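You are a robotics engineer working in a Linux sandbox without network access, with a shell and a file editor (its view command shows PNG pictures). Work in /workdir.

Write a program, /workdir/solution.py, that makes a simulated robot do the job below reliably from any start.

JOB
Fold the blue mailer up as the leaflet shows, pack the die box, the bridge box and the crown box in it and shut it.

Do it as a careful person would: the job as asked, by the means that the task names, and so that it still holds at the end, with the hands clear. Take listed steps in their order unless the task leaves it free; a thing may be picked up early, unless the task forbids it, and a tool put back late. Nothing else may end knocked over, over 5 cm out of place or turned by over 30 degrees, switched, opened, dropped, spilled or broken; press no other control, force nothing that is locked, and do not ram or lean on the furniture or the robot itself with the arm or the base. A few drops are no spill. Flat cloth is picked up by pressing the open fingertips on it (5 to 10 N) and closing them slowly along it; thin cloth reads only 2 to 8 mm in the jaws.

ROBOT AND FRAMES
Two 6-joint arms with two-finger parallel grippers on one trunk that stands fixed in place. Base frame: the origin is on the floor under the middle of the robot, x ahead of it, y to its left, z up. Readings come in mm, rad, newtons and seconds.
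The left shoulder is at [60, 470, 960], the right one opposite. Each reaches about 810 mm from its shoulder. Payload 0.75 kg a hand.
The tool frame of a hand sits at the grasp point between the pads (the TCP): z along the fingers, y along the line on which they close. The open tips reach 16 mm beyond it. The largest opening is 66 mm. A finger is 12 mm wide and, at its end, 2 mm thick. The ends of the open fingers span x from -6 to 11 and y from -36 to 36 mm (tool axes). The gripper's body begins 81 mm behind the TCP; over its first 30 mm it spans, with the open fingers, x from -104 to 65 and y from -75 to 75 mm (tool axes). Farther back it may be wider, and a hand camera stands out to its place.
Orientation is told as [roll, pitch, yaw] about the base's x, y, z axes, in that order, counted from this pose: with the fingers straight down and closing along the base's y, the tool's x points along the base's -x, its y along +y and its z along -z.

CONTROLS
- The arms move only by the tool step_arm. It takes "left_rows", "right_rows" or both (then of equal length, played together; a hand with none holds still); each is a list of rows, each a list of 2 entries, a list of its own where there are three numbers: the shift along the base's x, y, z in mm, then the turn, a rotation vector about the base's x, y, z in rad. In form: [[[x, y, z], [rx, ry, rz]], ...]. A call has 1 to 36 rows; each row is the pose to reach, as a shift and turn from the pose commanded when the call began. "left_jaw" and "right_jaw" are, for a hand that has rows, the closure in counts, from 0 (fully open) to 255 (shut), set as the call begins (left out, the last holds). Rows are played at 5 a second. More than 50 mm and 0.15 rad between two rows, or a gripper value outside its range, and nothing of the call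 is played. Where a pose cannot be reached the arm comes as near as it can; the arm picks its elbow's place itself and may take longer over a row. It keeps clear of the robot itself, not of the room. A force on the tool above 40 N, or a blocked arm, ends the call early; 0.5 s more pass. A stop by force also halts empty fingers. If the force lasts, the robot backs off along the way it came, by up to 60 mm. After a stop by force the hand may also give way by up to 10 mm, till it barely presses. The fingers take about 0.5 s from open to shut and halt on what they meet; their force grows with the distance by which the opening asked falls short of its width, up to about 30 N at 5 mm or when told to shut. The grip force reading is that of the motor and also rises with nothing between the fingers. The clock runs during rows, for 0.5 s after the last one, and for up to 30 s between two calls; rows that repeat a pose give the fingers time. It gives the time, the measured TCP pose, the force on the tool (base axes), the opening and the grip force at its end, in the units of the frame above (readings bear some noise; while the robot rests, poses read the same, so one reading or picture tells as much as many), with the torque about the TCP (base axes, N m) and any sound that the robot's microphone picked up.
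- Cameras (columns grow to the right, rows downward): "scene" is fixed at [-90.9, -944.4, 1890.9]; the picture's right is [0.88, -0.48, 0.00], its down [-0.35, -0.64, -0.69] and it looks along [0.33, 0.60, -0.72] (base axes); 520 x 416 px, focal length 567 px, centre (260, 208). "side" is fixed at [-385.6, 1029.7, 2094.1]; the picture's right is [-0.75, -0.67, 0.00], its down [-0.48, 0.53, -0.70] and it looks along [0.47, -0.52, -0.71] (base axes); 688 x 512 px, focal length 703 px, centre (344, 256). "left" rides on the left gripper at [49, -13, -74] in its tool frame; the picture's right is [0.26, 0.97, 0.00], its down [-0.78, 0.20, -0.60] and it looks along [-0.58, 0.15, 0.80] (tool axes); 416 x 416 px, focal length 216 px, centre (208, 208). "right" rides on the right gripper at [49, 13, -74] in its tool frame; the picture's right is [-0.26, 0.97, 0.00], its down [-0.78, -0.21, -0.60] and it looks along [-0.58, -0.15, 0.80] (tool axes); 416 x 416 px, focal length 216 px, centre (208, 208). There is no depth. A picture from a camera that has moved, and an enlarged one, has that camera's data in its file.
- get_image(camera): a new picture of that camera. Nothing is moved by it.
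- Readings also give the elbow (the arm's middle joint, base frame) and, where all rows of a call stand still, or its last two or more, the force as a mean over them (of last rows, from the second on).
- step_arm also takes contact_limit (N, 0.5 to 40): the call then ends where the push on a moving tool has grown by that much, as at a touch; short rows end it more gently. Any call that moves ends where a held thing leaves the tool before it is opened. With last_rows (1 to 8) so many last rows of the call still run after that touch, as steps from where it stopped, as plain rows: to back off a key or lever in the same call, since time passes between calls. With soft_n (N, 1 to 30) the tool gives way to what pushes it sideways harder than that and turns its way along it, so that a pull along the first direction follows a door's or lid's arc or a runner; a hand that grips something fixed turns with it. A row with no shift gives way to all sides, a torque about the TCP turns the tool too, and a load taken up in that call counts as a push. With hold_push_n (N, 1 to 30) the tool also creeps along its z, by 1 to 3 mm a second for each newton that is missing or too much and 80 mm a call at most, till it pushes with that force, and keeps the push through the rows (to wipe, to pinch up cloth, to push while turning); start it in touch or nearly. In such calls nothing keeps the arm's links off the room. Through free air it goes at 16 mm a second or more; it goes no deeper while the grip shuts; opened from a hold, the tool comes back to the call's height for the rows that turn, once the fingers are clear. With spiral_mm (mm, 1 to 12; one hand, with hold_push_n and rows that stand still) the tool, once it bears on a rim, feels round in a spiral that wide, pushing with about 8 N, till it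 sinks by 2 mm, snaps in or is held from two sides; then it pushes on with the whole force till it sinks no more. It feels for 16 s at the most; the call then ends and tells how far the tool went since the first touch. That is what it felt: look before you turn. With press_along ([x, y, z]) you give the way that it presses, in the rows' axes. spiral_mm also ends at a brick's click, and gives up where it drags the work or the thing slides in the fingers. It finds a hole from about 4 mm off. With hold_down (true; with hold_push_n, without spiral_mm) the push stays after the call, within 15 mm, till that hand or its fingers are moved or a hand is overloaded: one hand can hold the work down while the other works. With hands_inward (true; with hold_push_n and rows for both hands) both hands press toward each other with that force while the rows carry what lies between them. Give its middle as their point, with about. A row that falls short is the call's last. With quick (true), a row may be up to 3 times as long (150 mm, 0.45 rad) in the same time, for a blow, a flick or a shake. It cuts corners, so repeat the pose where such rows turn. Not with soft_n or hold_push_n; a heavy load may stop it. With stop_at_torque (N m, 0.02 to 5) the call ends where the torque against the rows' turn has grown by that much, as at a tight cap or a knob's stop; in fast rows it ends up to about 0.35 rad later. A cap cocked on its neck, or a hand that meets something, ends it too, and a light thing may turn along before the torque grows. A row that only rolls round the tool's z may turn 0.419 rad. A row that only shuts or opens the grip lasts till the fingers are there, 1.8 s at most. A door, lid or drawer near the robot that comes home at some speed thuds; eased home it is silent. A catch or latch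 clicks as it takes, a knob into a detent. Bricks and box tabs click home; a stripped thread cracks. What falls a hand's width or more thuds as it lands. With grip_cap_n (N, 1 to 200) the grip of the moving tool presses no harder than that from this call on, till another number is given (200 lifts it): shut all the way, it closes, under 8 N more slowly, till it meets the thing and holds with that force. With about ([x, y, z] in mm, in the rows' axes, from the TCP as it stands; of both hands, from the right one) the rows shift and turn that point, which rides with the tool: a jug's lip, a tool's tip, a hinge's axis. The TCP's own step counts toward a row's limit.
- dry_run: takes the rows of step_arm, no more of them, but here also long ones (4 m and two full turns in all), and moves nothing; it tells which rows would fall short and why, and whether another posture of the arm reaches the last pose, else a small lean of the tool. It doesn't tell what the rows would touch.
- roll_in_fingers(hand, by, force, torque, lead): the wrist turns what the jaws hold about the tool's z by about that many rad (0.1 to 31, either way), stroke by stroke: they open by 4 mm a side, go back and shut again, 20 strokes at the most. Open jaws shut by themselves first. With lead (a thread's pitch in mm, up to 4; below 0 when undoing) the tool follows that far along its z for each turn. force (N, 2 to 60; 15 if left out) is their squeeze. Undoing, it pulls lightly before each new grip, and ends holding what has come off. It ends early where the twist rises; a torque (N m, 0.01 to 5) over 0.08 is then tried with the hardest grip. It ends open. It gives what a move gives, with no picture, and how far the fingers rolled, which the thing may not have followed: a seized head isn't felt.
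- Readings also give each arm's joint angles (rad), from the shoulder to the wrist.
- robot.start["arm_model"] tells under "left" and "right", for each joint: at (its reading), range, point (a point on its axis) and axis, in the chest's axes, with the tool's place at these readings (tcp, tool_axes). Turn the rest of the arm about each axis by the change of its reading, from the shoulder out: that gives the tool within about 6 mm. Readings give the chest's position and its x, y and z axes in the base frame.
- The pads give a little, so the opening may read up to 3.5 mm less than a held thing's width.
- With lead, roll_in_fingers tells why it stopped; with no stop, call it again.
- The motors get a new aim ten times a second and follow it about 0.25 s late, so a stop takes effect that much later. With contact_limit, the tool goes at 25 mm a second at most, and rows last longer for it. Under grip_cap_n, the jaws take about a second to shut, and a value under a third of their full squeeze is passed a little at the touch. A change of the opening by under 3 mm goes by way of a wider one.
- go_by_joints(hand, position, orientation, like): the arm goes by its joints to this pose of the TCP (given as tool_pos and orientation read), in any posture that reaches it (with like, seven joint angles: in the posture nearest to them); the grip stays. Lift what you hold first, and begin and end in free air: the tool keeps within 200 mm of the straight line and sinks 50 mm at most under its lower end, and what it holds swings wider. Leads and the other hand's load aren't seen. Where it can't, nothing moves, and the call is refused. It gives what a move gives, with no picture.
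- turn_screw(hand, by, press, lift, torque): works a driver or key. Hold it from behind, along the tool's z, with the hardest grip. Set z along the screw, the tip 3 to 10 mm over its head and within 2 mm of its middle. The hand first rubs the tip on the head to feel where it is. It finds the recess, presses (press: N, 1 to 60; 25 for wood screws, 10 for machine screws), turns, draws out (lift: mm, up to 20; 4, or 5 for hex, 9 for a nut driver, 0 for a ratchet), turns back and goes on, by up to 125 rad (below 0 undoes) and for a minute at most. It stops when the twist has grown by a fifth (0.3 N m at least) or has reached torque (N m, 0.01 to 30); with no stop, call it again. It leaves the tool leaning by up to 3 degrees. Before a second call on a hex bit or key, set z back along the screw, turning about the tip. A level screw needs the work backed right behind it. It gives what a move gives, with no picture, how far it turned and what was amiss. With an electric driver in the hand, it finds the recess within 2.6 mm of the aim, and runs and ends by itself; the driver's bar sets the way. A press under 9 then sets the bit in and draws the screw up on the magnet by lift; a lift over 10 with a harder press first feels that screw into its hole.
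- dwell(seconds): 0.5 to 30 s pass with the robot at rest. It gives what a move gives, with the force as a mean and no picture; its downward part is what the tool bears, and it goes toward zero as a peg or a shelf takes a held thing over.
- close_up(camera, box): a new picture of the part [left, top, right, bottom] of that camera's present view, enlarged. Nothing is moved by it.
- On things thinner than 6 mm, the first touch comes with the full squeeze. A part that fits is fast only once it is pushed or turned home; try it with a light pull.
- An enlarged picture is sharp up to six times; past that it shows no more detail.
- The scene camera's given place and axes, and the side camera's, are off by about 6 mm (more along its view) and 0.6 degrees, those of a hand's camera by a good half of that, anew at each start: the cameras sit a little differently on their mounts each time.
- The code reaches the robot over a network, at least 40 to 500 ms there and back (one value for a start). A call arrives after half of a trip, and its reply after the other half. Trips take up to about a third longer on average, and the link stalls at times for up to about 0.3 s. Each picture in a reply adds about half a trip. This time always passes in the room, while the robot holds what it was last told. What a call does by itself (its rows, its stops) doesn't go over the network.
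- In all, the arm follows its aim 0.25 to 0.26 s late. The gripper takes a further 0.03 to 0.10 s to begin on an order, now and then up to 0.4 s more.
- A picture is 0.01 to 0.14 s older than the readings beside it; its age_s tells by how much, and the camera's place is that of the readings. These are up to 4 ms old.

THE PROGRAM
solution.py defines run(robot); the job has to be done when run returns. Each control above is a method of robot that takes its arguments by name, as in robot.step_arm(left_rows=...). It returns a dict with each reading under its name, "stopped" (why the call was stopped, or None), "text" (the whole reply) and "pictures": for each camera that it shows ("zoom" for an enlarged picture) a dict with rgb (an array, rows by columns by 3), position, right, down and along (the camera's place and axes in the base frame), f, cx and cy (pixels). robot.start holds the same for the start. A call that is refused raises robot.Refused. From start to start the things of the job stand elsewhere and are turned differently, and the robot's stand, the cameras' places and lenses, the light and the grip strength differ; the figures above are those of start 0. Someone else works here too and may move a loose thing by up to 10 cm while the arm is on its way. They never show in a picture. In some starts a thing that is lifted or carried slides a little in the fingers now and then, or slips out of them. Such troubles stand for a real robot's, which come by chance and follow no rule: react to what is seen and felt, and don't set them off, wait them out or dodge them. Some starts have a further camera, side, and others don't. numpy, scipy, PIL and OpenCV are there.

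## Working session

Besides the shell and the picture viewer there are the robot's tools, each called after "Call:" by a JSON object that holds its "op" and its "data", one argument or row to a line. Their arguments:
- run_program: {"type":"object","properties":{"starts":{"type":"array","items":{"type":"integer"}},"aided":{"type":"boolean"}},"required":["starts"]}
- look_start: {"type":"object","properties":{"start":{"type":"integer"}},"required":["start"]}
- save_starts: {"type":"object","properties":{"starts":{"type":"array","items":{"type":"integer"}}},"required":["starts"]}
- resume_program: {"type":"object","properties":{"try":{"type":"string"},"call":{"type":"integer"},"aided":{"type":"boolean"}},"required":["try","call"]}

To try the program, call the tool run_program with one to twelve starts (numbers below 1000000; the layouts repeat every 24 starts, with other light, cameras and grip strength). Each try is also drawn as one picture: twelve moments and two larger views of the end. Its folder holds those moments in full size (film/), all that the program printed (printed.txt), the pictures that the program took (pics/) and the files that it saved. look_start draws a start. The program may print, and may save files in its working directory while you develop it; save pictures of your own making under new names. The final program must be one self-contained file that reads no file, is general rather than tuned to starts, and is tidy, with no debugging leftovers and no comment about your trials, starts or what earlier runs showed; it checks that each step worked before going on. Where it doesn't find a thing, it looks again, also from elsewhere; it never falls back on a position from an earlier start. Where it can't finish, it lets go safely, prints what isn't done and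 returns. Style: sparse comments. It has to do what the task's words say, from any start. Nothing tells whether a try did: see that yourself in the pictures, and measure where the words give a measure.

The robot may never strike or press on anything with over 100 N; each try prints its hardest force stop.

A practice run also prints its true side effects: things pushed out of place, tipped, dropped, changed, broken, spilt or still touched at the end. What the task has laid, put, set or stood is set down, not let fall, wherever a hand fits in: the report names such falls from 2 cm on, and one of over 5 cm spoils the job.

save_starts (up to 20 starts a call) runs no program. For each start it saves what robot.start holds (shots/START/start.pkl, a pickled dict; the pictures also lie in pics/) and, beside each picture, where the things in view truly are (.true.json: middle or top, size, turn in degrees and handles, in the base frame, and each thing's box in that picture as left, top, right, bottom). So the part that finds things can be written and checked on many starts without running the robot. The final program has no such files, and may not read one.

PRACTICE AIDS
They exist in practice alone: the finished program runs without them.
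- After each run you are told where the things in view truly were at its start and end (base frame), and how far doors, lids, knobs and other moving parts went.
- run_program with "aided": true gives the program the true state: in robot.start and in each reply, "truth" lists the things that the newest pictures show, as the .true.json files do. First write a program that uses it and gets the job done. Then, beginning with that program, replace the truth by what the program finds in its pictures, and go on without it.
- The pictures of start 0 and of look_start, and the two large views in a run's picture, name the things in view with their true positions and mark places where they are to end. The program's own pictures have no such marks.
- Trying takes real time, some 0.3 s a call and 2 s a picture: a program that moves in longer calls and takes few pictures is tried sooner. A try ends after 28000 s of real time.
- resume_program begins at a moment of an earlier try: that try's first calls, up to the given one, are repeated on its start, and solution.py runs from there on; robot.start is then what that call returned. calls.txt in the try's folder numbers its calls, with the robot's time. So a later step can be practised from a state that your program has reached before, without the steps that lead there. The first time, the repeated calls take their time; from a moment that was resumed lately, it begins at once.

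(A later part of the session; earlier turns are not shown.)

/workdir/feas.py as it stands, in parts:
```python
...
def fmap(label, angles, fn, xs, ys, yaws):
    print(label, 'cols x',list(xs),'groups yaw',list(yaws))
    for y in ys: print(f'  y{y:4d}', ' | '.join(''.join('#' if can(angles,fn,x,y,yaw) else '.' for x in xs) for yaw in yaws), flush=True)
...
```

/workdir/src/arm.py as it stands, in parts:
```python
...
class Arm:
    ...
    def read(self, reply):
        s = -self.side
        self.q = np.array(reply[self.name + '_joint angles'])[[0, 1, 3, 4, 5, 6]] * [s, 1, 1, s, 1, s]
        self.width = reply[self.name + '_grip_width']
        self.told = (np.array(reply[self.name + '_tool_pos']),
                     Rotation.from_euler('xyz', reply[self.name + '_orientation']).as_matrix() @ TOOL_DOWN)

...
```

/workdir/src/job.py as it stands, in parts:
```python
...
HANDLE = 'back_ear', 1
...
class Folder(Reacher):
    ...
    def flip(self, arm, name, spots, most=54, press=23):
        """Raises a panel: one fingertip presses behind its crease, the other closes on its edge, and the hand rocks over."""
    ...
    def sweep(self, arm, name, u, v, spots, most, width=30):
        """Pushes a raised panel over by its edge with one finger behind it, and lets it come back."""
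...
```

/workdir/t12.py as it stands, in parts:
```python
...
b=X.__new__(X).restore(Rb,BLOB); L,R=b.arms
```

```bash
cd /workdir; cat src/head.py src/model.py src/arm.py
```

```text
import copy
import functools
import itertools

import cv2
import numpy as np
from scipy.optimize import least_squares
from scipy.spatial.distance import cdist
from scipy.spatial.transform import Rotation

UP = np.array([0, 0, 1.0])


class Trouble(Exception):
    """A step that could not be done."""


class NoWay(Trouble):
    """A step for which no clear poses were found."""


def turn(vector):
    return Rotation.from_rotvec(vector).as_matrix()


def rotvec(R):
    return Rotation.from_matrix(R).as_rotvec()


def unit(v):
    v = np.asarray(v, float)
    return v / np.linalg.norm(v)


def cos(degrees):
    return np.cos(np.radians(degrees))


def sin(degrees):
    return np.sin(np.radians(degrees))


# ---------------------------------------------------------------- the mailer
# Mailer axes: u toward the lid, v to the left, w up from the card's middle plane.
TABLE = 740.0
CARD = 3.0
HALF_U, HALF_V, WALL = 56.5, 88.25, 65.0


def _mirror(half):
    return half + [(u, -v) for u, v in reversed(half)]


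def _arc(u, v, r, a0, a1, n):
    return [(u + r * np.cos(a), v + r * np.sin(a)) for a in np.radians(np.linspace(a0, a1, n))]


def _panels():
    """name: (parent, a point on the crease, direction away from it, outline)"""
    ear = [(59.9, 85), (59.9, 133.7), (63.5, 137.3), (103.3, 137.3), (117.2, 113.1), (119.7, 85)]
    wing = [(125.0, 76.7), (126.5, 86.6), (129.9, 96.5), (135.8, 105.8), (144.8, 114.5), (156.4, 124),
            (169.7, 133.4), (204.5, 133.4), (225.0, 76.7)]
    out = {
        'base': (None, (0, 0), (1, 0), _mirror([(-HALF_U, HALF_V), (HALF_U, HALF_V)])),
        'front': ('base', (-HALF_U, 0), (-1, 0), _mirror([(-121.5, 86), (-HALF_U, 86)])),
        'back': ('base', (HALF_U, 0), (1, 0), _mirror([(HALF_U, 86), (121.5, 86)])),
        'lid': ('back', (121.5, 0), (1, 0), _mirror([(121.5, 78), (231.3, 78)])),
        'tuck': ('lid', (231.3, 0), (1, 0), _mirror([(231.3, 72.7)] + _arc(268.5, 50.7, 22, 90, 0, 5))),
    }
    for s in (1, -1):
        def side(points, su=1):
            return [(su * u, s * v) for u, v in points]
        out['front_ear', s] = ('front', (0, 85 * s), (0, s), side(ear, -1))
        out['back_ear', s] = ('back', (0, 85 * s), (0, s), side(ear))
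        out['wing', s] = ('lid', (0, 76.7 * s), (0, s), side(wing))
        out['outer', s] = ('base', (0, HALF_V * s), (0, s),
                           side([(-58, HALF_V), (-58, 153.25), (58, 153.25), (58, HALF_V)]))
        out['top', s] = (('outer', s), (0, 153.25 * s), (0, s),
                         side([(-53.8, 153.25), (-53.8, 160.25), (53.8, 160.25), (53.8, 153.25)]))
        out['inner', s] = (('top', s), (0, 160.25 * s), (0, s),
                           side([(-53.8, 160.25), (-50.8, 223.2), (50.8, 223.2), (53.8, 160.25)]))
    return out


PANELS = _panels()
NAMES = list(PANELS)
INDEX = {n: i for i, n in enumerate(NAMES)}
PARENT = [INDEX.get(PANELS[n][0], -1) for n in NAMES]
PIVOT = np.array([[*PANELS[n][1], 0] for n in NAMES], float)
AXIS = np.cross([[*PANELS[n][2], 0] for n in NAMES], [0, 0, 1.0])
OUTLINE = [np.array(PANELS[n][3], float) for n in NAMES]
MOVES = np.eye(len(NAMES), dtype=bool)
for _i in range(1, len(NAMES)):
    MOVES[_i] |= MOVES[PARENT[_i]]


def _inside(i, uv, margin=0.0):
    """Which of these points of the flat blank lie in panel i, grown by margin."""
    a = OUTLINE[i]
    e = np.roll(a, -1, 0) - a
    n = np.column_stack([e[:, 1], -e[:, 0]]) / np.linalg.norm(e, axis=1)[:, None]
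    n *= np.sign(((a - a.mean(0)) * n).sum(1))[:, None]
    return (uv @ n.T - (a * n).sum(1) < margin).all(-1)


def _edge_samples(step=4.0):
    """Rows of panel, u, v, outward normal, and the crease that the edge lies on (0 for a cut edge)."""
    rows = []

    def add(i, a, b, centre, sign=1):
        a, b = np.asarray(a, float), np.asarray(b, float)
        length = np.linalg.norm(b - a)
        n = np.array([b[1] - a[1], a[0] - b[0]]) / length
        n *= sign * np.sign(n @ (a - centre))
        count = max(1, int(length / step))
        for t in (np.arange(count) + 0.5) / count:
            p = a + t * (b - a)
            crease = 0
            for j in range(len(NAMES)):
                if sign > 0 and (PARENT[j] == i or PARENT[i] == j) and _inside(j, (p + 0.7 * n)[None])[0]:
                    crease = max(i, j)
            notch = NAMES[i] == 'front' and p[0] < -121 and abs(p[1]) < 12
            tab = abs(p[1]) > 223 and 17 < abs(p[0]) < 42
            if not notch and not tab:
                rows.append([i, *p, *n, crease])

    for i, poly in enumerate(OUTLINE):
        for a, b in zip(poly, np.roll(poly, -1, 0)):
            add(i, a, b, poly.mean(0))
    for su in (1, -1):
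        for sv in (1, -1):
            slot = np.array([(18, 79), (41.6, 79), (41.6, 83.3), (18, 83.3)]) * [su, sv]
            for a, b in zip(slot, np.roll(slot, -1, 0)):
                add(0, a, b, slot.mean(0), -1)
    notch = _arc(-121.5, 0, 10.5, -75, 75, 6)
    for a, b in zip(notch, notch[1:]):
        add(INDEX['front'], a, b, np.array([-121.5, 0]), -1)
    return np.array(rows)


EDGES = _edge_samples()
_grid = np.mgrid[-120:292:9, -220:224:9].reshape(2, -1).T
SURFACE = [np.vstack([_grid[_inside(i, _grid)], EDGES[EDGES[:, 0] == i, 1:3]]) for i in range(len(NAMES))]


class Mailer:
    """The mailer's pose and the angles of its creases."""

    def __init__(self, x, y, yaw):
        self.p = np.array([x, y, TABLE + CARD / 2])
        self.R = turn([0, 0, yaw])
        self.angle = np.zeros(len(NAMES))

    def copy(self):
        return copy.deepcopy(self)

    def __getitem__(self, name):
        return np.degrees(self.angle[INDEX[name]])

    def __setitem__(self, name, degrees):
        self.angle[INDEX[name]] = np.radians(degrees)

    @property
    def yaw(self):
        return np.arctan2(self.R[1, 0], self.R[0, 0])

    def at(self, u, v, w):
        return self.p + self.R @ [u, v, w]

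    def local(self, point):
        return (point - self.p) @ self.R

    def frames(self):
        Rs, ps = [self.R], [self.p]
        folds = Rotation.from_rotvec(AXIS * self.angle[:, None]).as_matrix()
        for i in range(1, len(NAMES)):
            R = Rs[PARENT[i]] @ folds[i]
            ps.append(ps[PARENT[i]] + (Rs[PARENT[i]] - R) @ PIVOT[i])
            Rs.append(R)
        return np.array(Rs), np.array(ps)

    def on(self, name, u, v, w=0.0):
        """Where a point of the flat blank now is."""
        Rs, ps = self.frames()
        return ps[INDEX[name]] + Rs[INDEX[name]] @ [u, v, w]

    def folded(self, angles):
        other = self.copy()
        for name, degrees in angles.items():
            other[name] = degrees
        return other

    def tipped(self, name, degrees):
        """Folded at this panel's crease, with the panel staying where it is."""
        other = self.folded({name: degrees})
        (R0, p0), (R1, p1) = ([part[INDEX[name]] for part in m.frames()] for m in (self, other))
        other.R, other.p = R0 @ R1.T @ self.R, p0 + R0 @ R1.T @ (self.p - p1)
        return other

    def cloud(self, without=()):
        """Points all over the card."""
        return np.vstack([p + uv[:0 if name in without else None] @ R[:, :2].T
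                          for name, uv, R, p in zip(NAMES, SURFACE, *self.frames())])
# ---------------------------------------------------------------- the arms
TOOL_DOWN = np.diag([-1.0, 1, -1])
TIP = np.array([3.2, 0, 16.0])
OPEN = 66.0


def _spin(axis, a):
    c, s = np.cos(a), np.sin(a)
    return np.array({'x': [[1, 0, 0], [0, c, -s], [0, s, c]], 'y': [[c, 0, s], [0, 1, 0], [-s, 0, c]],
                     'z': [[c, -s, 0], [s, c, 0], [0, 0, 1]]}[axis])


def pointing(heading, dip=90, roll=0):
    """Tool axes with the fingers at this heading and dip; without roll they close level, across the heading."""
    heading, dip, roll = np.radians([heading, dip, roll])
    return _spin('z', heading) @ _spin('y', dip - np.pi / 2) @ TOOL_DOWN @ _spin('z', roll)


# The hand's body as blocks (low and high corner), from the fingertips: slide rail, both cameras, wrist.
BLOCKS = np.array([((-22, -78, -127), (22, 78, -97)), ((22, -20, -110), (62, 20, -82)),
                   ((-108, -22, -161), (-30, 22, -116)), ((-30, -30, -230), (30, 30, -127))], float)
BODY = np.array([(x, y, z) for low, high in BLOCKS
                 for x in np.linspace(low[0], high[0], 3) for y in np.linspace(low[1], high[1], 2 + int(high[1] / 20))
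                 for z in np.linspace(low[2], high[2], 2 + int((high[2] - low[2]) / 40))])


def hand_points(p, R, width):
    fingers = [(x * (5 + 0.345 * d), s * (width / 2 + y), -d) for d in (0, 15, 30, 50, 70)
               for x in (-1, 1) for s in (1, -1) for y in (0.1 * d, 2.2 + 0.43 * d)]
    return p + np.vstack([BODY, fingers]) @ R.T


def body_gap(points, p, R):
    local = ((points - p) @ R)[:, None]
    return np.sqrt((np.maximum(np.maximum(BLOCKS[:, 0] - local, local - BLOCKS[:, 1]), 0) ** 2).sum(2).min(initial=1e6))


def finger_gap(points, p, R, width):
    x, y, z = ((points - p) @ R).T
    d, y = np.clip(-z, 0, 72), np.abs(y) - width / 2
    outside = [np.abs(x) - 5 - 0.345 * d, np.maximum(0.1 * d - y, y - 2.2 - 0.43 * d), np.maximum(z, -97 - z)]
    return np.sqrt((np.maximum(outside, 0) ** 2).sum(0).min(initial=1e6))


class Arm:
    """One arm. Joints: azimuth, shoulder, elbow, forearm roll, wrist pitch, wrist roll.

    Its poses are those of the point midway between the fingertips, corrected by the calibration."""
    LOW = np.array([-3.0, -1.7, 0.55, -2.95, 0.25, -2.95])
    HIGH = np.array([3.0, 1.2, 3.0, 2.95, 2.1, 2.95])
    STIFFNESS = np.array([43, 265, 227, 10.4, 37, 10.4])
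    UPPER, FORE, HAND = 305.94, 300.0, 199.7
    BEND = np.arctan2(60, 300)
    FLANGE = np.array([[0, 0, 1.0], [0, 1, 0], [-1, 0, 0]])

    def __init__(self, name, start):
        self.name, self.side = name, 1 if name == 'left' else -1
        self.shoulder = np.array(start['chest position']) + [60, 470 * self.side, 0]
        self.offset, self.mount = np.zeros(6), np.zeros(6)
        self.read(start)
        self.restart(self.tool(self.q))

    def read(self, reply):
        s = -self.side
        self.q = np.array(reply[self.name + '_joint angles'])[[0, 1, 3, 4, 5, 6]] * [s, 1, 1, s, 1, s]
        self.width = reply[self.name + '_grip_width']
        self.told = (np.array(reply[self.name + '_tool_pos']),
                     Rotation.from_euler('xyz', reply[self.name + '_orientation']).as_matrix() @ TOOL_DOWN)

    def restart(self, sent):
        self.sent, self.goal = sent, self.q.copy()
        self.way, self.trim, self.force = np.zeros(6), np.zeros(6), np.zeros(3)

    def chain(self, q):
        """Elbow, wrist and the tool's axes."""
        R = _spin('z', q[0])
        elbow = self.shoulder + R @ _spin('y', q[1] + self.BEND)[:, 2] * self.UPPER
        R = R @ _spin('y', q[1] + q[2] - np.pi / 2)
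        return elbow, elbow + R[:, 0] * self.FORE, R @ _spin('x', q[3]) @ _spin('y', q[4]) @ _spin('x', q[5]) @ self.FLANGE

    def tool(self, q):
        _, wrist, R = self.chain(q)
        return wrist + R[:, 2] * self.HAND, R

    def pose(self, q):
        p, R = self.tool(q + self.offset)
        return p + R @ TIP, R

    @property
    def p(self):
        return self.pose(self.q)[0]

    @property
    def R(self):
        return self.pose(self.q)[1]

    @property
    def aim(self):
        return self.pose(self.goal)

    def swing(self, R):
        return np.linalg.norm(rotvec(R @ self.aim[1].T))

    def joints(self, p, R):
        d = p - R @ TIP - R[:, 2] * self.HAND - self.shoulder
        a, b, reach = self.UPPER, self.FORE, np.linalg.norm(d)
        lift = np.arccos(np.clip((a * a + reach * reach - b * b) / (2 * a * reach), -1, 1))
        bend = np.arccos(np.clip((reach * reach - a * a - b * b) / (2 * a * b), -1, 1))
        q = [np.arctan2(d[1], d[0]), np.arctan2(np.hypot(d[0], d[1]), d[2]) - lift - self.BEND, bend + self.BEND]
        W = (_spin('z', q[0]) @ _spin('y', q[1] + q[2] - np.pi / 2)).T @ R @ self.FLANGE.T
        wrist = [np.arctan2(W[1, 0], -W[2, 0]), np.arccos(np.clip(W[0, 0], -1, 1)), np.arctan2(W[0, 1], W[0, 2])]
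        return np.array(q + wrist) - self.offset

    def room(self, poses):
        """How far, in rad, these poses in a row stay from the joints' limits."""
        q = np.unwrap([self.joints(*pose[:2]) for pose in poses], axis=0)
        return min((q - self.LOW).min(), (self.HIGH - q).min())

    def torque(self, q, force):
        here = self.pose(q)[0]
        return np.array([(self.pose(q + 1e-3 * e)[0] - here) @ force for e in np.eye(6)])

    def command(self, q, force):
        """Takes q as the next goal; gives the pose to ask for, allowing for sag, friction and a force to exert."""
        elbow, wrist, R = self.chain(q)
        out = np.array([np.cos(q[0]), np.sin(q[0]), 0])
        upper, fore, hand = (elbow - self.shoulder) @ out, (wrist - elbow) @ out, R[:, 2] @ out
        sag = np.array([0, 0.0564 * upper + 0.0386 * fore + 2.84 * hand, 0.0273 * fore + 2 * hand, 0, 0, 0])
        sag[3:5] = 5 * np.hypot(*R[:2, 2]) * np.array([0, np.cos(q[3])])
        friction = np.array([5.4, 0.5 + 0.53 * abs(sag[1]), 6.9, 2.5, 2.2, 5.0])
        spring = self.torque(q, force) / self.STIFFNESS if force.any() else 0
        self.way = np.clip(self.way + (q - self.goal) / 0.0015, -1, 1)
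        self.trim *= np.exp(-np.abs(q - self.goal) / 0.15)
        self.goal, self.force = q, force
        return self.tool(q + (self.way * friction - sag) / 1000 + spring + self.trim)

    def between(self, a, b, t):
        """The pose at share t of the way between two sets of joint angles."""
        (p0, R0), (p1, R1) = self.pose(a), self.pose(b)
        if np.abs(b - a)[3:].max() < 0.8:
            R = turn(t * rotvec(R1 @ R0.T)) @ R0
        else:
            R = self.pose(a + t * (b - a))[1]
        return p0 + t * (p1 - p0), R

    def balls(self):
        elbow, wrist, _ = self.chain(self.q + self.offset)
        hand = hand_points(self.p, self.R, self.width)
        links = np.vstack([np.linspace(self.shoulder, elbow, 10), np.linspace(elbow, wrist, 10)])
        return [(links, 75), (hand[:len(BODY)], 30), (hand[len(BODY):], 16)]

    def camera(self, picture):
        """Where the hand's camera is said to sit, in tool axes."""
        p, R = self.told
        axes = np.column_stack([picture['right'], picture['down'], picture['along']])
        return (np.array(picture['position']) - p) @ R, Rotation.from_matrix(R.T @ axes).as_matrix()


def counts(width):
    return int(np.interp(width, [0, 0.5, 4, 14, 25, 45, 56, OPEN], [255, 250, 240, 200, 160, 80, 40, 0]))


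class Body:
    """Both arms, moved along fingertip poses (place, axes) or (place, axes, force to exert)."""

    def __init__(self, robot):
        self.robot = robot
        self.left, self.right = self.arms = [Arm(name, robot.start) for name in ('left', 'right')]

    def call(self, control, **arguments):
        reply = getattr(self.robot, control)(**arguments)
        if 'left_tool_pos' in reply:
            for arm in self.arms:
                arm.read(reply)
        return reply

    def jump(self, arm, p, R):
        """Goes by the joints, in free air; afterwards the commanded pose is known for sure."""
        q = arm.joints(p, R)
        p, R = arm.tool(q)
        s = -arm.side
        self.call('go_by_joints', hand=arm.name, position=p.tolist(), like=np.insert(q * [s, 1, 1, s, 1, s], 2, 0).tolist(),
                  orientation=Rotation.from_matrix(R @ TOOL_DOWN).as_euler('xyz').tolist())
        arm.restart((p, R))

    def move(self, paths, speed=140, jaws=None, rest=0, **options):
        """paths: for each arm a list of poses; the arms go through theirs in step. jaws: openings in mm."""
        plans = {arm: [] for arm in paths}
        for k in range(max(map(len, paths.values()))):
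            legs, rows = {}, 1
            for arm, path in paths.items():
                p, R, *force = path[min(k, len(path) - 1)]
                q0, f0 = plans[arm][-1] if plans[arm] else (arm.goal, arm.force)
                q = arm.joints(np.asarray(p, float), R)
                if np.linalg.norm(arm.pose(q)[0] - p) > 3:
                    raise Trouble(f'the {arm.name} arm cannot reach {np.round(p)}')
                legs[arm] = q0, q, f0, np.array(force[0] if force else np.zeros(3), float)
                probes = [arm.between(q0, q, t) for t in np.linspace(0, 1, 5)]
                swing = 4 * max(np.linalg.norm(rotvec(b[1] @ a[1].T)) for a, b in zip(probes, probes[1:]))
                rows = max(rows, swing / min(0.115, speed / 700), np.linalg.norm(p - probes[0][0]) / (speed / 5),
                           np.linalg.norm(legs[arm][3] - f0) / 4)
            rows = int(np.ceil(rows))
            for arm, (q0, q, f0, f) in legs.items():
                plans[arm] += [(arm.joints(*arm.between(q0, q, t)), f0 + t * (f - f0)) for t in np.arange(1, rows + 1) / rows]
        poses = {arm: [arm.command(*step) for step in plan + plan[-1:] * rest] for arm, plan in plans.items()}
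        options.update({arm.name + '_jaw': counts(width) for arm, width in (jaws or {}).items()})
        self.play(poses, options)

    def play(self, poses, options):
        def gap(a, b):
            return max(np.linalg.norm(a[0] - b[0]) / 48, np.linalg.norm(rotvec(a[1] @ b[1].T)) / 0.145)

        while any(poses.values()):
            rows, last = {arm: [] for arm in poses}, {arm: arm.sent for arm in poses}
            for _ in range(36):
                if not any(poses.values()) or any(r and np.linalg.norm(r[-1][1]) > 2.8 for r in rows.values()):
                    break
                share = 1 / np.ceil(max(gap(poses[arm][0], last[arm]) for arm in poses) + 1e-9)
                for arm in poses:
                    (p0, R0), (p, R) = last[arm], poses[arm].pop(0) if share == 1 else poses[arm][0]
                    p, R = last[arm] = p0 + share * (p - p0), turn(share * rotvec(R @ R0.T)) @ R0
                    rows[arm].append([(p - arm.sent[0]).tolist(), rotvec(R @ arm.sent[1].T).tolist()])
            reply = self.call('step_arm', **{arm.name + '_rows': rows[arm] for arm in rows}, **options)
            short = [key for key in reply if 'out of reach' in key or 'short' in key]
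            for arm in poses:
                arm.sent = last[arm]
            if reply['stopped'] or short:
                for arm in poses:
                    arm.restart(arm.told)
                raise Trouble(f"a move was cut short: {reply['stopped'] or short[0]}")

    def settle(self, *arms, within=1.2):
        """Works off what the joints still lack of their goals."""
        for _ in range(3):
            poses = {}
            for arm in arms:
                if np.linalg.norm(arm.p - arm.aim[0]) > within:
                    lack = arm.goal - arm.q
                    off = np.abs(lack) > 0.0012
                    onward = np.sign(lack) * arm.way > 0.5
                    arm.trim += np.clip(lack, -0.03, 0.03) * (off & onward)
                    arm.way = np.where(off, np.sign(lack), arm.way)
                    poses[arm] = [arm.command(arm.goal, arm.force)]
            if not poses:
                break
            self.play(poses, {})

    def grip(self, arm, width, **options):
        self.move({arm: [(*arm.aim, arm.force)]}, jaws={arm: width}, rest=1, **options)
```

```bash
cd /workdir; sed -n 292,312p src/job.py; cat src/x_dev.py src/e28.py src/e35.py src/e36.py feas.py t33.py; ls runs | tail -14
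```

```text
        m, s = self.mailer, ear[1]
        angles = np.r_[m[ear] - 16, np.linspace(m[ear], 178, 8)]
        rim = EDGES[EDGES[:, 0] == INDEX[ear], 1:3]

        def plan(R):
            poses = []
            for angle in angles:
                axes, origin = (part[INDEX[ear]] for part in m.folded({ear: angle}).frames())
                p = origin + axes @ [97, 122 * s, -CARD / 2 - 3]
                while finger_gap(origin + rim @ axes[:, :2].T, p, R, 0) < 1.5:
                    p = p - axes[:, 2]
                poses.append((p, R))
            return poses, [m.folded({ear: max(a, m[ear])}) for a in angles]

        options = [(abs(k - 65) + abs(dip - 33) + abs(roll) / 20, pointing(np.degrees(m.yaw) - s * k, dip, roll))
                   for k in (35, 45, 55, 65, 75) for dip in (16, 22, 28, 35, 45) for roll in (0, 45, -45, 90, -90, 135, -135)]
        poses = plan(self.arrange(arm, options, plan, 0, [ear, 'back'], None))[0]
        p, R = poses[0]
        self.travel(arm, p - 35 * R[:, 2], R, 0)
        for part in (poses[:5], poses[5:] + poses[-1:]):
            self.move({arm: part}, speed=60)
import pickle
from PIL import Image
np.set_printoptions(precision=1, suppress=True, linewidth=200)
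class Dev:
    n = 0
    calls = 0
    def call(self, control, **a):
        r = super().call(control, **a)
        self.calls += 1
        if 'truth' in r:
            self.now = {t['name']: t for t in r['truth']}
            self.T = {**(self.T if control in ('get_image', 'close_up') else {}), **self.now} if control in ('get_image', 'close_up') else {}
        if 't' in r: self.t = r['t']
        if 'left_tool_pos' in r: self.last = r
        if r.get('stopped') or 'click' in r.get('text', '') or 'thud' in r.get('text', '') or 'sound' in r:
            print('   !!', r.get('stopped'), r.get('sound'), [l for l in r['text'].split('\n') if 'click' in l or 'thud' in l][:2])
        return r
    whys = []; T = {}; now = {}
    @property
    def real(self): return type(self.robot).__name__ != 'Mock'
    def glimpse(self, tag, arm, *names):
        if not self.real: return
        self.call('get_image', camera=arm.name); now = self.now; m = self.mailer
        print(f"  {tag} #{self.calls} at{m.local(arm.p)} e{(arm.p - arm.aim[0]) @ m.R} F{np.round(np.array(self.last[arm.name + '_ft_force']) @ m.R)} w{arm.width}", now.get('blue mailer', {}).get('centre'), *[now.get(self.true_name(n), {}).get('now') for n in names])
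    def saw(self, m, views):
        T = self.T; t = T.get('blue mailer'); ab = lambda n: n[:2] if isinstance(n, str) else 'rl'[n[1] > 0] + ''.join(w[0] for w in n[0].split('_'))
        out = []
        for n in NAMES[1:]:
            k = T.get(self.true_name(n), {}).get('now')
            if abs(m[n] - self.said.get(n, 0)) > 4 or k is not None and abs(k - m[n]) > 3.5:
                out.append(f"{ab(n)}={m[n]:.0f}" + (f"({k:.0f})" if k is not None and abs(k - m[n]) > 2 else '?' if k is None and T else ''))
                self.said = {**self.said, n: m[n]}
        print(f"  saw z{self.n} #{self.calls} t{self.t:.0f} {m.p[:2]} {np.degrees(m.yaw):.1f}", f"e{(m.p - t['centre'])} {np.degrees(m.yaw) - t['yaw'] - 90:.1f}" if t else '', f"{share_found(views):.2f}", *out)
        pickle.dump(dict(tag='look', truth=T, before=self.mailer.__dict__, mailer=m.copy().__dict__, arms=[(a.q, a.offset, a.width) for a in self.arms],
                         views={k: {j: x for j, x in v.__dict__.items() if j not in ('blue', 'tint', 'dark', 'dim', 'votes')} for k, v in enumerate(views)}), open(f'v{self.n:02d}.pkl', 'wb'))
        ims = []
        for v in views:
            im = v.rgb.copy()
            for p in edges_in_view(m, v)[2][::2]: cv2.circle(im, np.round(p - .5).astype(int).tolist(), 1, (255, 255, 0), -1)
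            ims.append(cv2.resize(im, (v.width * 416 // v.height, 416)))
        self.keep(np.hstack(ims), 'look')
    said = {}
    def look(self, *a, **k):
        m = super().look(*a, **k); self.store(str(self.calls), quiet=True); return m
    def hindrance(self, arm, poses, width, touch=(), alone=False, margin=4, mailer=None):
        why = super().hindrance(arm, poses, width, touch, alone, margin, mailer)
        if why == 'the card' and len(poses) == 1 and mailer:
            out = []
            for n in NAMES:
                c = mailer.cloud([k for k in NAMES if k != n]); r = c[c[:, 2] > TABLE + 5]
                out.append((body_gap(c, *poses[0][:2]) - 2, 'body', str(n)))
                if n not in touch: out.append((finger_gap(r, *poses[0][:2], width), 'finger', str(n)))
            why = ' '.join(min(out)[1:])
        return why
    def why(self, why, poses): self.whys = self.whys + [why]
    def chosen(self, arm, poses, stance, gap):
        m = self.mailer; f = lambda v: np.round(v @ m.R, 2).tolist()
        print(f"     {arm.name} z{f(poses[0][1][:, 2])}>{f(poses[-1][1][:, 2])} x{poses[0][1][:, 0] @ m.R} other at{m.local(stance[0])} z{f(stance[1][:, 2])} gap {gap:.0f}")
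    def arrange(self, *a):
        self.whys = []
        try: return super().arrange(*a)
        except Trouble:
            import collections; print('      ', collections.Counter(self.whys)); raise
    probing = True
    def probe(self, tag, arm, name, width):
        if not self.probing: return
        self.call('get_image', camera=arm.name); R = arm.R; m = self.mailer
        y = R[:, 1] * np.sign(R[:, 1] @ -self.outward(name)); now = getattr(self, 'now', {})
        print(f" {tag} tip{m.local(arm.p - width / 2 * y - sole(R))} e{(arm.p - arm.aim[0]) @ m.R} a={now.get(self.true_name(name), {}).get('now')} c{now.get('blue mailer', {}).get('centre')} w{arm.width}")
    def probe_all(self, arm, m):
        if self.probing != 2: return
        v = self.fixed_view('side', m.at(20, 0, 50), 260); self.keep(v.rgb, 'p')
        self.ang(f"  e{(arm.p - arm.aim[0]) @ m.R} w{arm.width}", 2.5)
    def show(self, tag='', *arms):
        print(f'{tag} #{self.calls} t{self.t:.0f}', *[f"{a.name[0]} at{self.mailer.local(a.p)} e{(a.p - a.aim[0]) @ self.mailer.R} F{np.round(np.array(self.last[a.name + '_ft_force']) @ self.mailer.R)} w{a.width}" for a in arms or self.arms])
    def ang(self, tag='', thr=0.9):
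        now = getattr(self, 'now', {})
        m = now.get('blue mailer', {})
        ab = lambda n: ''.join(w[0] for w in n.split()[2:]) + ('' if len(n.split()) > 3 else n.split()[-1][1:])
        print('  ', tag, m.get('centre'), m.get('yaw'), m.get('tilt'), ' '.join(f"{ab(n)}={t['now']:.0f}" for n, t in sorted(now.items()) if 'now' in t and abs(t['now']) > thr))
    def snap(self, tag, centre=None, radius=200, cams=None):
        for name in cams or self.fixed:
            v = self.fixed_view(name, self.mailer.at(20, 0, 50) if centre is None else centre, radius) if name in self.fixed else self.hand_view(getattr(self, name))
            self.keep(v.rgb, f'{tag}_{name}')
            self.ang(tag + ' ' + name)
    def keep(self, rgb, name):
        Image.fromarray(rgb).save(f'z{self.n:02d}_{name}.png'); self.n += 1
    def store(self, tag, quiet=False):
        self.snapshots = getattr(self, 'snapshots', {})
        for v in self.fixed.values():
            for k in ('rgb', 'blue', 'tint', 'dark', 'dim', 'votes'): v.__dict__.pop(k, None)
        d = {k: v for k, v in self.__dict__.items() if k not in ('robot', 'snapshots', 'arms', 'left', 'right', 'fixed', 'mailer', 'last', 'now')}
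        d.update(_arms=[a.__dict__ for a in self.arms], _fixed={k: v.__dict__ for k, v in self.fixed.items()}, _mailer=self.mailer.__dict__)
        pickle.dump(d, open(f'state_{tag}.pkl', 'wb'))
        if not quiet: print(f'== state {tag} after call {self.calls}, t {self.t:.0f}')
    def restore(self, robot, blob):
        import base64, zlib
        d = pickle.loads(zlib.decompress(base64.b64decode(blob)))
        def make(cls, dd):
            o = cls.__new__(cls); o.__dict__.update(dd); return o
        self.left, self.right = self.arms = [make(Arm, a) for a in d.pop('_arms')]
        self.fixed = {k: make(View, v) for k, v in d.pop('_fixed').items()}
        self.mailer = make(Mailer, d.pop('_mailer'))
        self.__dict__.update(d); self.robot = robot; self.last = robot.start
        return self
    TRUE = {'front': 'front wall', 'back': 'back wall', 'lid': 'lid', 'tuck': 'tuck flap', 'front_ear': 'front ear', 'back_ear': 'back ear', 'wing': 'lid wing', 'outer': 'outer wall', 'top': 'wall top', 'inner': 'inner wall'}
    def true_name(self, n):
        return 'blue mailer ' + (self.TRUE[n] if isinstance(n, str) else ('left ' if n[1] > 0 else 'right ') + self.TRUE[n[0]])
    def peek(self, tag, centre=None, radius=220, hands=None, save=True, expect=None, keep=False):
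        m = self.mailer.copy() if keep else self.mailer; T = {}; views = {}
        for name in list(self.fixed) + [a.name for a in (self.arms if hands is None else hands)]:
            views[name] = self.fixed_view(name, m.at(30, 0, 50) if centre is None else centre, radius) if name in self.fixed else self.hand_view(getattr(self, name))
            T.update(self.now)
        self.now = T; before = m.copy()
        for n in NAMES[1:]:
            t = T.get(self.true_name(n))
            if t: m[n] = t['now']
        t = T.get('blue mailer')
        if t:
            if not hasattr(self, 'bias'): self.bias = (m.p - t['centre'], m.yaw - np.radians(t['yaw']))
            m.p, m.R = np.r_[(t['centre'] + self.bias[0])[:2], 741.5], turn([0, 0, np.radians(t['yaw']) + self.bias[1]])
        if save:
            pickle.dump(dict(tag=tag, truth=T, before=before.__dict__, mailer=m.copy().__dict__, arms=[(a.q, a.offset, a.width) for a in self.arms],
                             views={k: {j: x for j, x in v.__dict__.items() if j not in ('blue', 'tint', 'dark', 'dim', 'votes')} for k, v in views.items()}), open(f'v{self.n:02d}_{tag}.pkl', 'wb'))
            H = 416
            self.keep(np.hstack([cv2.resize(v.rgb, (v.width * H // v.height, H)) for v in views.values()]), tag)
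        if not keep: fit(m, list(views.values()), unsure(1.5, 0.7, creases=0.5), reaches=(4, 3, 2, 1.5))
        self.ang(tag); self.T = T
    def dev_things(self):
        out = []
        for c, yaw, size in (((507, -183, 745), -93, (85, 240)), ((587, -188, 765), -87, (50, 62)), ((502, -183, 763), -94, (56, 38)), ((422, -178, 763), -100, (40, 40))):
            g = np.mgrid[-.5:.5:complex(size[0] // 10 + 2), -.5:.5:complex(size[1] // 10 + 2)].reshape(2, -1).T * size
            out.append(c + g @ turn([0, 0, np.radians(yaw)])[:, :2].T)
        self.things = np.vstack(out)
class X(Dev, Job): pass
def run(robot):
    b = X.__new__(X).restore(robot, BLOB); L, R = b.arms; o, t, i = [(k, 1) for k in ('outer', 'top', 'inner')]
    b.T = {}; b.dev_things(); b.probing = 1; b.station = 408, 150, .14; b.stations = [b.station, eval(__import__('os').environ.get('ST', '372,140,.21'))]
    for k in range(16):
        step = b.next_fold()
        if not step: break
        b.advance(step)
    else: return
    up = b.raise_back(L); b.look(R, {'back': 78, 'lid': 8})
    if abs(b.mailer['back'] - 78) > 10: return
    b.push_ear(R, ('back_ear', -1)); b.move({L: [(*up[:2], -3 * UP)]}, speed=50); b.look(R, {('back_ear', -1): 88, 'back': 88})
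    if abs(b.mailer['back_ear', -1] - 88) > 20: return
    b.bar(R, -1); b.glimpse('bar', R, 'front', 'back', 'lid', ('front_ear', -1), ('back_ear', -1)); b.store('bar'); b.let_go(L, 0); b.unpinch(L); b.look(L, {'lid': 0}); b.store('free')
    b.roll(L, 1, None); b.store('rolled')
    g = lambda tag: b.glimpse(tag, L, o, t, i, 'front', 'back')
    g('loose'); p, A = L.aim
    for cap in (7, 14):
        b.grip(L, 0, grip_cap_n=cap); g(f'cap{cap}')
        b.move({L: [(p - 2 * UP, A, -10 * UP)]}, speed=20, rest=2); g('down')
        b.move({L: [(L.p, A)]}, speed=20); p = L.p
    b.store('pressed')
    b.grip(L, 20, grip_cap_n=200); g('open20'); b.grip(L, 36); g('open36'); b.peek('open', keep=True)
class X(Dev, Job): pass
def run(robot):
    b = X.__new__(X).restore(robot, BLOB); L, R = b.arms; o, t, i = [(k, 1) for k in ('outer', 'top', 'inner')]
    b.T = {}; b.dev_things(); b.probing = 1; b.mailer[i] = 40
    w = lambda tag: b.glimpse(tag, R, 'front', 'back', 'lid', ('front_ear', -1), ('back_ear', -1))
    b.clamp(R); w('clamp'); b.look(L, {'front': 87})
    b.look(L, b.crimp(L, 1, None))
    if b.real and b.mailer[t] < 38: return
    b.raise_back(L); w('raised'); b.let_go(R, 0); b.unpinch(R); b.look(R, {'back': 86, 'lid': -3, 'front': 66})
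    b.push_ear(R, ('back_ear', -1)); b.lean_lid(L, (93, -4, 2.5, 9)); b.look(R, {('back_ear', -1): 88, 'back': 91})
    b.hug(R, -1); b.lean_lid(L, (93, -20, 2, 2), (93, -40, 2, 2), (92, -28, 1, 0), (92, -16, 0, 0))
    b.unpinch(L); w('alone'); b.look(L, {'lid': -16, 'back': 91, 'front': 88})
    if b.mailer['back'] < 75: return
    b.roll(L, 1, None); b.store('rolled')
    g = lambda tag: b.glimpse(tag, L, o, t, i, 'front', 'back')
    g('loose'); b.grip(L, 0, grip_cap_n=4); g(f'cap'); b.store('closed')
    b.peek('closed', keep=True)
class X(Dev, Job): pass
def run(robot):
    b = X.__new__(X).restore(robot, BLOB); L, R = b.arms; o, t, i = [(k, 1) for k in ('outer', 'top', 'inner')]
    b.T = {}; b.dev_things(); b.probing = 1; b.mailer[o] = 50
    w = lambda tag: b.glimpse(tag, R, 'front', 'back', 'lid', ('front_ear', -1), ('back_ear', -1))
    b.raise_back(L); w('raised'); b.show('', L); b.let_go(R, 0); b.unpinch(R); b.look(R, {'back': 89, 'lid': -2, 'front': 66})
    b.push_ear(R, ('back_ear', -1)); b.show('', L); b.lean_lid(L, (93, -3, 2.5, 13)); b.look(R, {('back_ear', -1): 88, 'back': 91})
    if b.real and b.T.get(b.true_name(('back_ear', -1)), {'now': 90})['now'] < 70: return
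    b.hug(R, -1); b.lean_lid(L, (93, -20, 2, 1), (93, -40, 2, 1), (92, -28, 1, 0), (92, -16, 0, 0))
    b.unpinch(L); w('alone'); b.look(L, {'lid': -16, 'back': 91, 'front': 88})
    if b.mailer['back'] < 75: return
    b.roll(L, 1, None); b.store('rolled')
    g = lambda tag: b.glimpse(tag, L, o, t, i, 'front', 'back')
    g('loose'); b.grip(L, 0, grip_cap_n=4); g(f'cap'); b.store('closed')
    b.peek('closed', keep=True)
# feas.py: feasibility maps of steps. usage: exec; fmap(label, angles, fn, xs, ys, yaws)
exec(open('t12.py').read())
import io, contextlib
class Go(Exception): pass
def _go(*a, **k): raise Go
for n in ('travel','press','stand_back','let_go','move'): setattr(X,n,_go)
X.chosen=lambda *a:None
for a in b.arms: a.goal=a.joints(*b.parking(a)); a.force=np.zeros(3); a.width=66
def can(angles, fn, x, y, yaw):
    b.mailer=Mailer(x,y,np.radians(yaw)).folded(angles)
    try:
        with contextlib.redirect_stdout(io.StringIO()): fn()
    except Go: return True
    except NoWay: return False
def fmap(label, angles, fn, xs, ys, yaws):
    print(label, 'cols x',list(xs),'groups yaw',list(yaws))
    for y in ys: print(f'  y{y:4d}', ' | '.join(''.join('#' if can(angles,fn,x,y,yaw) else '.' for x in xs) for yaw in yaws), flush=True)
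LI,LO,LT=('inner',1),('outer',1),('top',1)
exec(open('feas.py').read())
import collections
FE={('front_ear',1):85,('front_ear',-1):79,'front':91,('back_ear',-1):88}
for back,lid in ((86,0),(89,13)):
  b.mailer=Mailer(372,144,np.radians(12)).folded({HANDLE:86,LI:40,LO:45,**FE,'back':back,'lid':lid})
  def arr(arm,options,plan,width,moved,spots):
    for _,o in sorted(options,key=lambda o:o[0]):
        poses,states=plan(o)
        if arm.room(poses[-1:])<0: continue
        if np.sign(o[:,0]@b.mailer.R[:,0])<0: continue
        print(np.round(o[:,2]@b.mailer.R,2).tolist(),[(k,w) for k,(p,m) in enumerate(zip(poses,states)) if (w:=b.hindrance(arm,[p],width,moved,alone=True,mailer=m))][:4])
    raise NoWay
  b.arrange=arr
  try: b.roll(L,1,None)
  except NoWay: pass
076_start22
077_start22
078_start22
079_start22
080_start22
081_start22
082_start22
083_start22
084_start22
085_start22
086_start22
087_start22
088_start22
089_start22
```

```bash
cd /workdir; cat t12.py; cat > t34.py <<'E'
exec(open('feas.py').read())
RB=('back_ear',-1)
xs=(350,372,390,408); ys=(100,125,150,180); yaws=(-10,0,8,15)
fmap('L flip',{HANDLE:86},lambda:b.flip(L,RB,[(84,-137.3)]),xs,ys,yaws)
fmap('R flip',{HANDLE:86},lambda:b.flip(R,RB,[(84,-137.3)]),xs,ys,yaws)
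fmap('L sweep',{HANDLE:86,RB:20},lambda:b.sweep(L,RB,84,-137.3,[(-20,-110),(0,-195),(-30,-195)],176),xs,ys,yaws)
fmap('R sweep',{HANDLE:86,RB:20},lambda:b.sweep(R,RB,84,-137.3,[(0,20),(0,60),(0,110)],176),xs,ys,yaws)
E
time python t34.py
```

```text
import pickle, numpy as np
src=open('solution.py').read(); G={'__name__':'sol'}; exec(compile(src,'solution.py','exec'),G); G.pop('__name__'); globals().update(G)
class Rb: start=pickle.load(open('shots/22/start.pkl','rb'))
b=X.__new__(X).restore(Rb,BLOB); L,R=b.arms
L flip cols x [350, 372, 390, 408] groups yaw [-10, 0, 8, 15]
  y 100 #### | ##.. | ##.. | #...
  y 125 #### | ###. | #### | ###.
  y 150 #### | #### | #### | ####
  y 180 #### | #### | #### | ####
R flip cols x [350, 372, 390, 408] groups yaw [-10, 0, 8, 15]
  y 100 .... | .... | .... | ....
  y 125 .... | .... | .... | ....
  y 150 .... | .... | .... | ....
  y 180 .... | .... | .... | ....
L sweep cols x [350, 372, 390, 408] groups yaw [-10, 0, 8, 15]
  y 100 .... | .... | .... | ....
  y 125 #### | #### | ##.. | #...
  y 150 #### | #### | #### | ###.
  y 180 #### | #### | #### | ####
R sweep cols x [350, 372, 390, 408] groups yaw [-10, 0, 8, 15]
  y 100 #### | #### | #### | ####
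  y 125 #### | #### | #### | ####
  y 150 #### | #### | ##.. | ##..
  y 180 ##.. | #... | #... | ....
real	1m36.868s
user	1m31.286s
sys	0m5.597s
```

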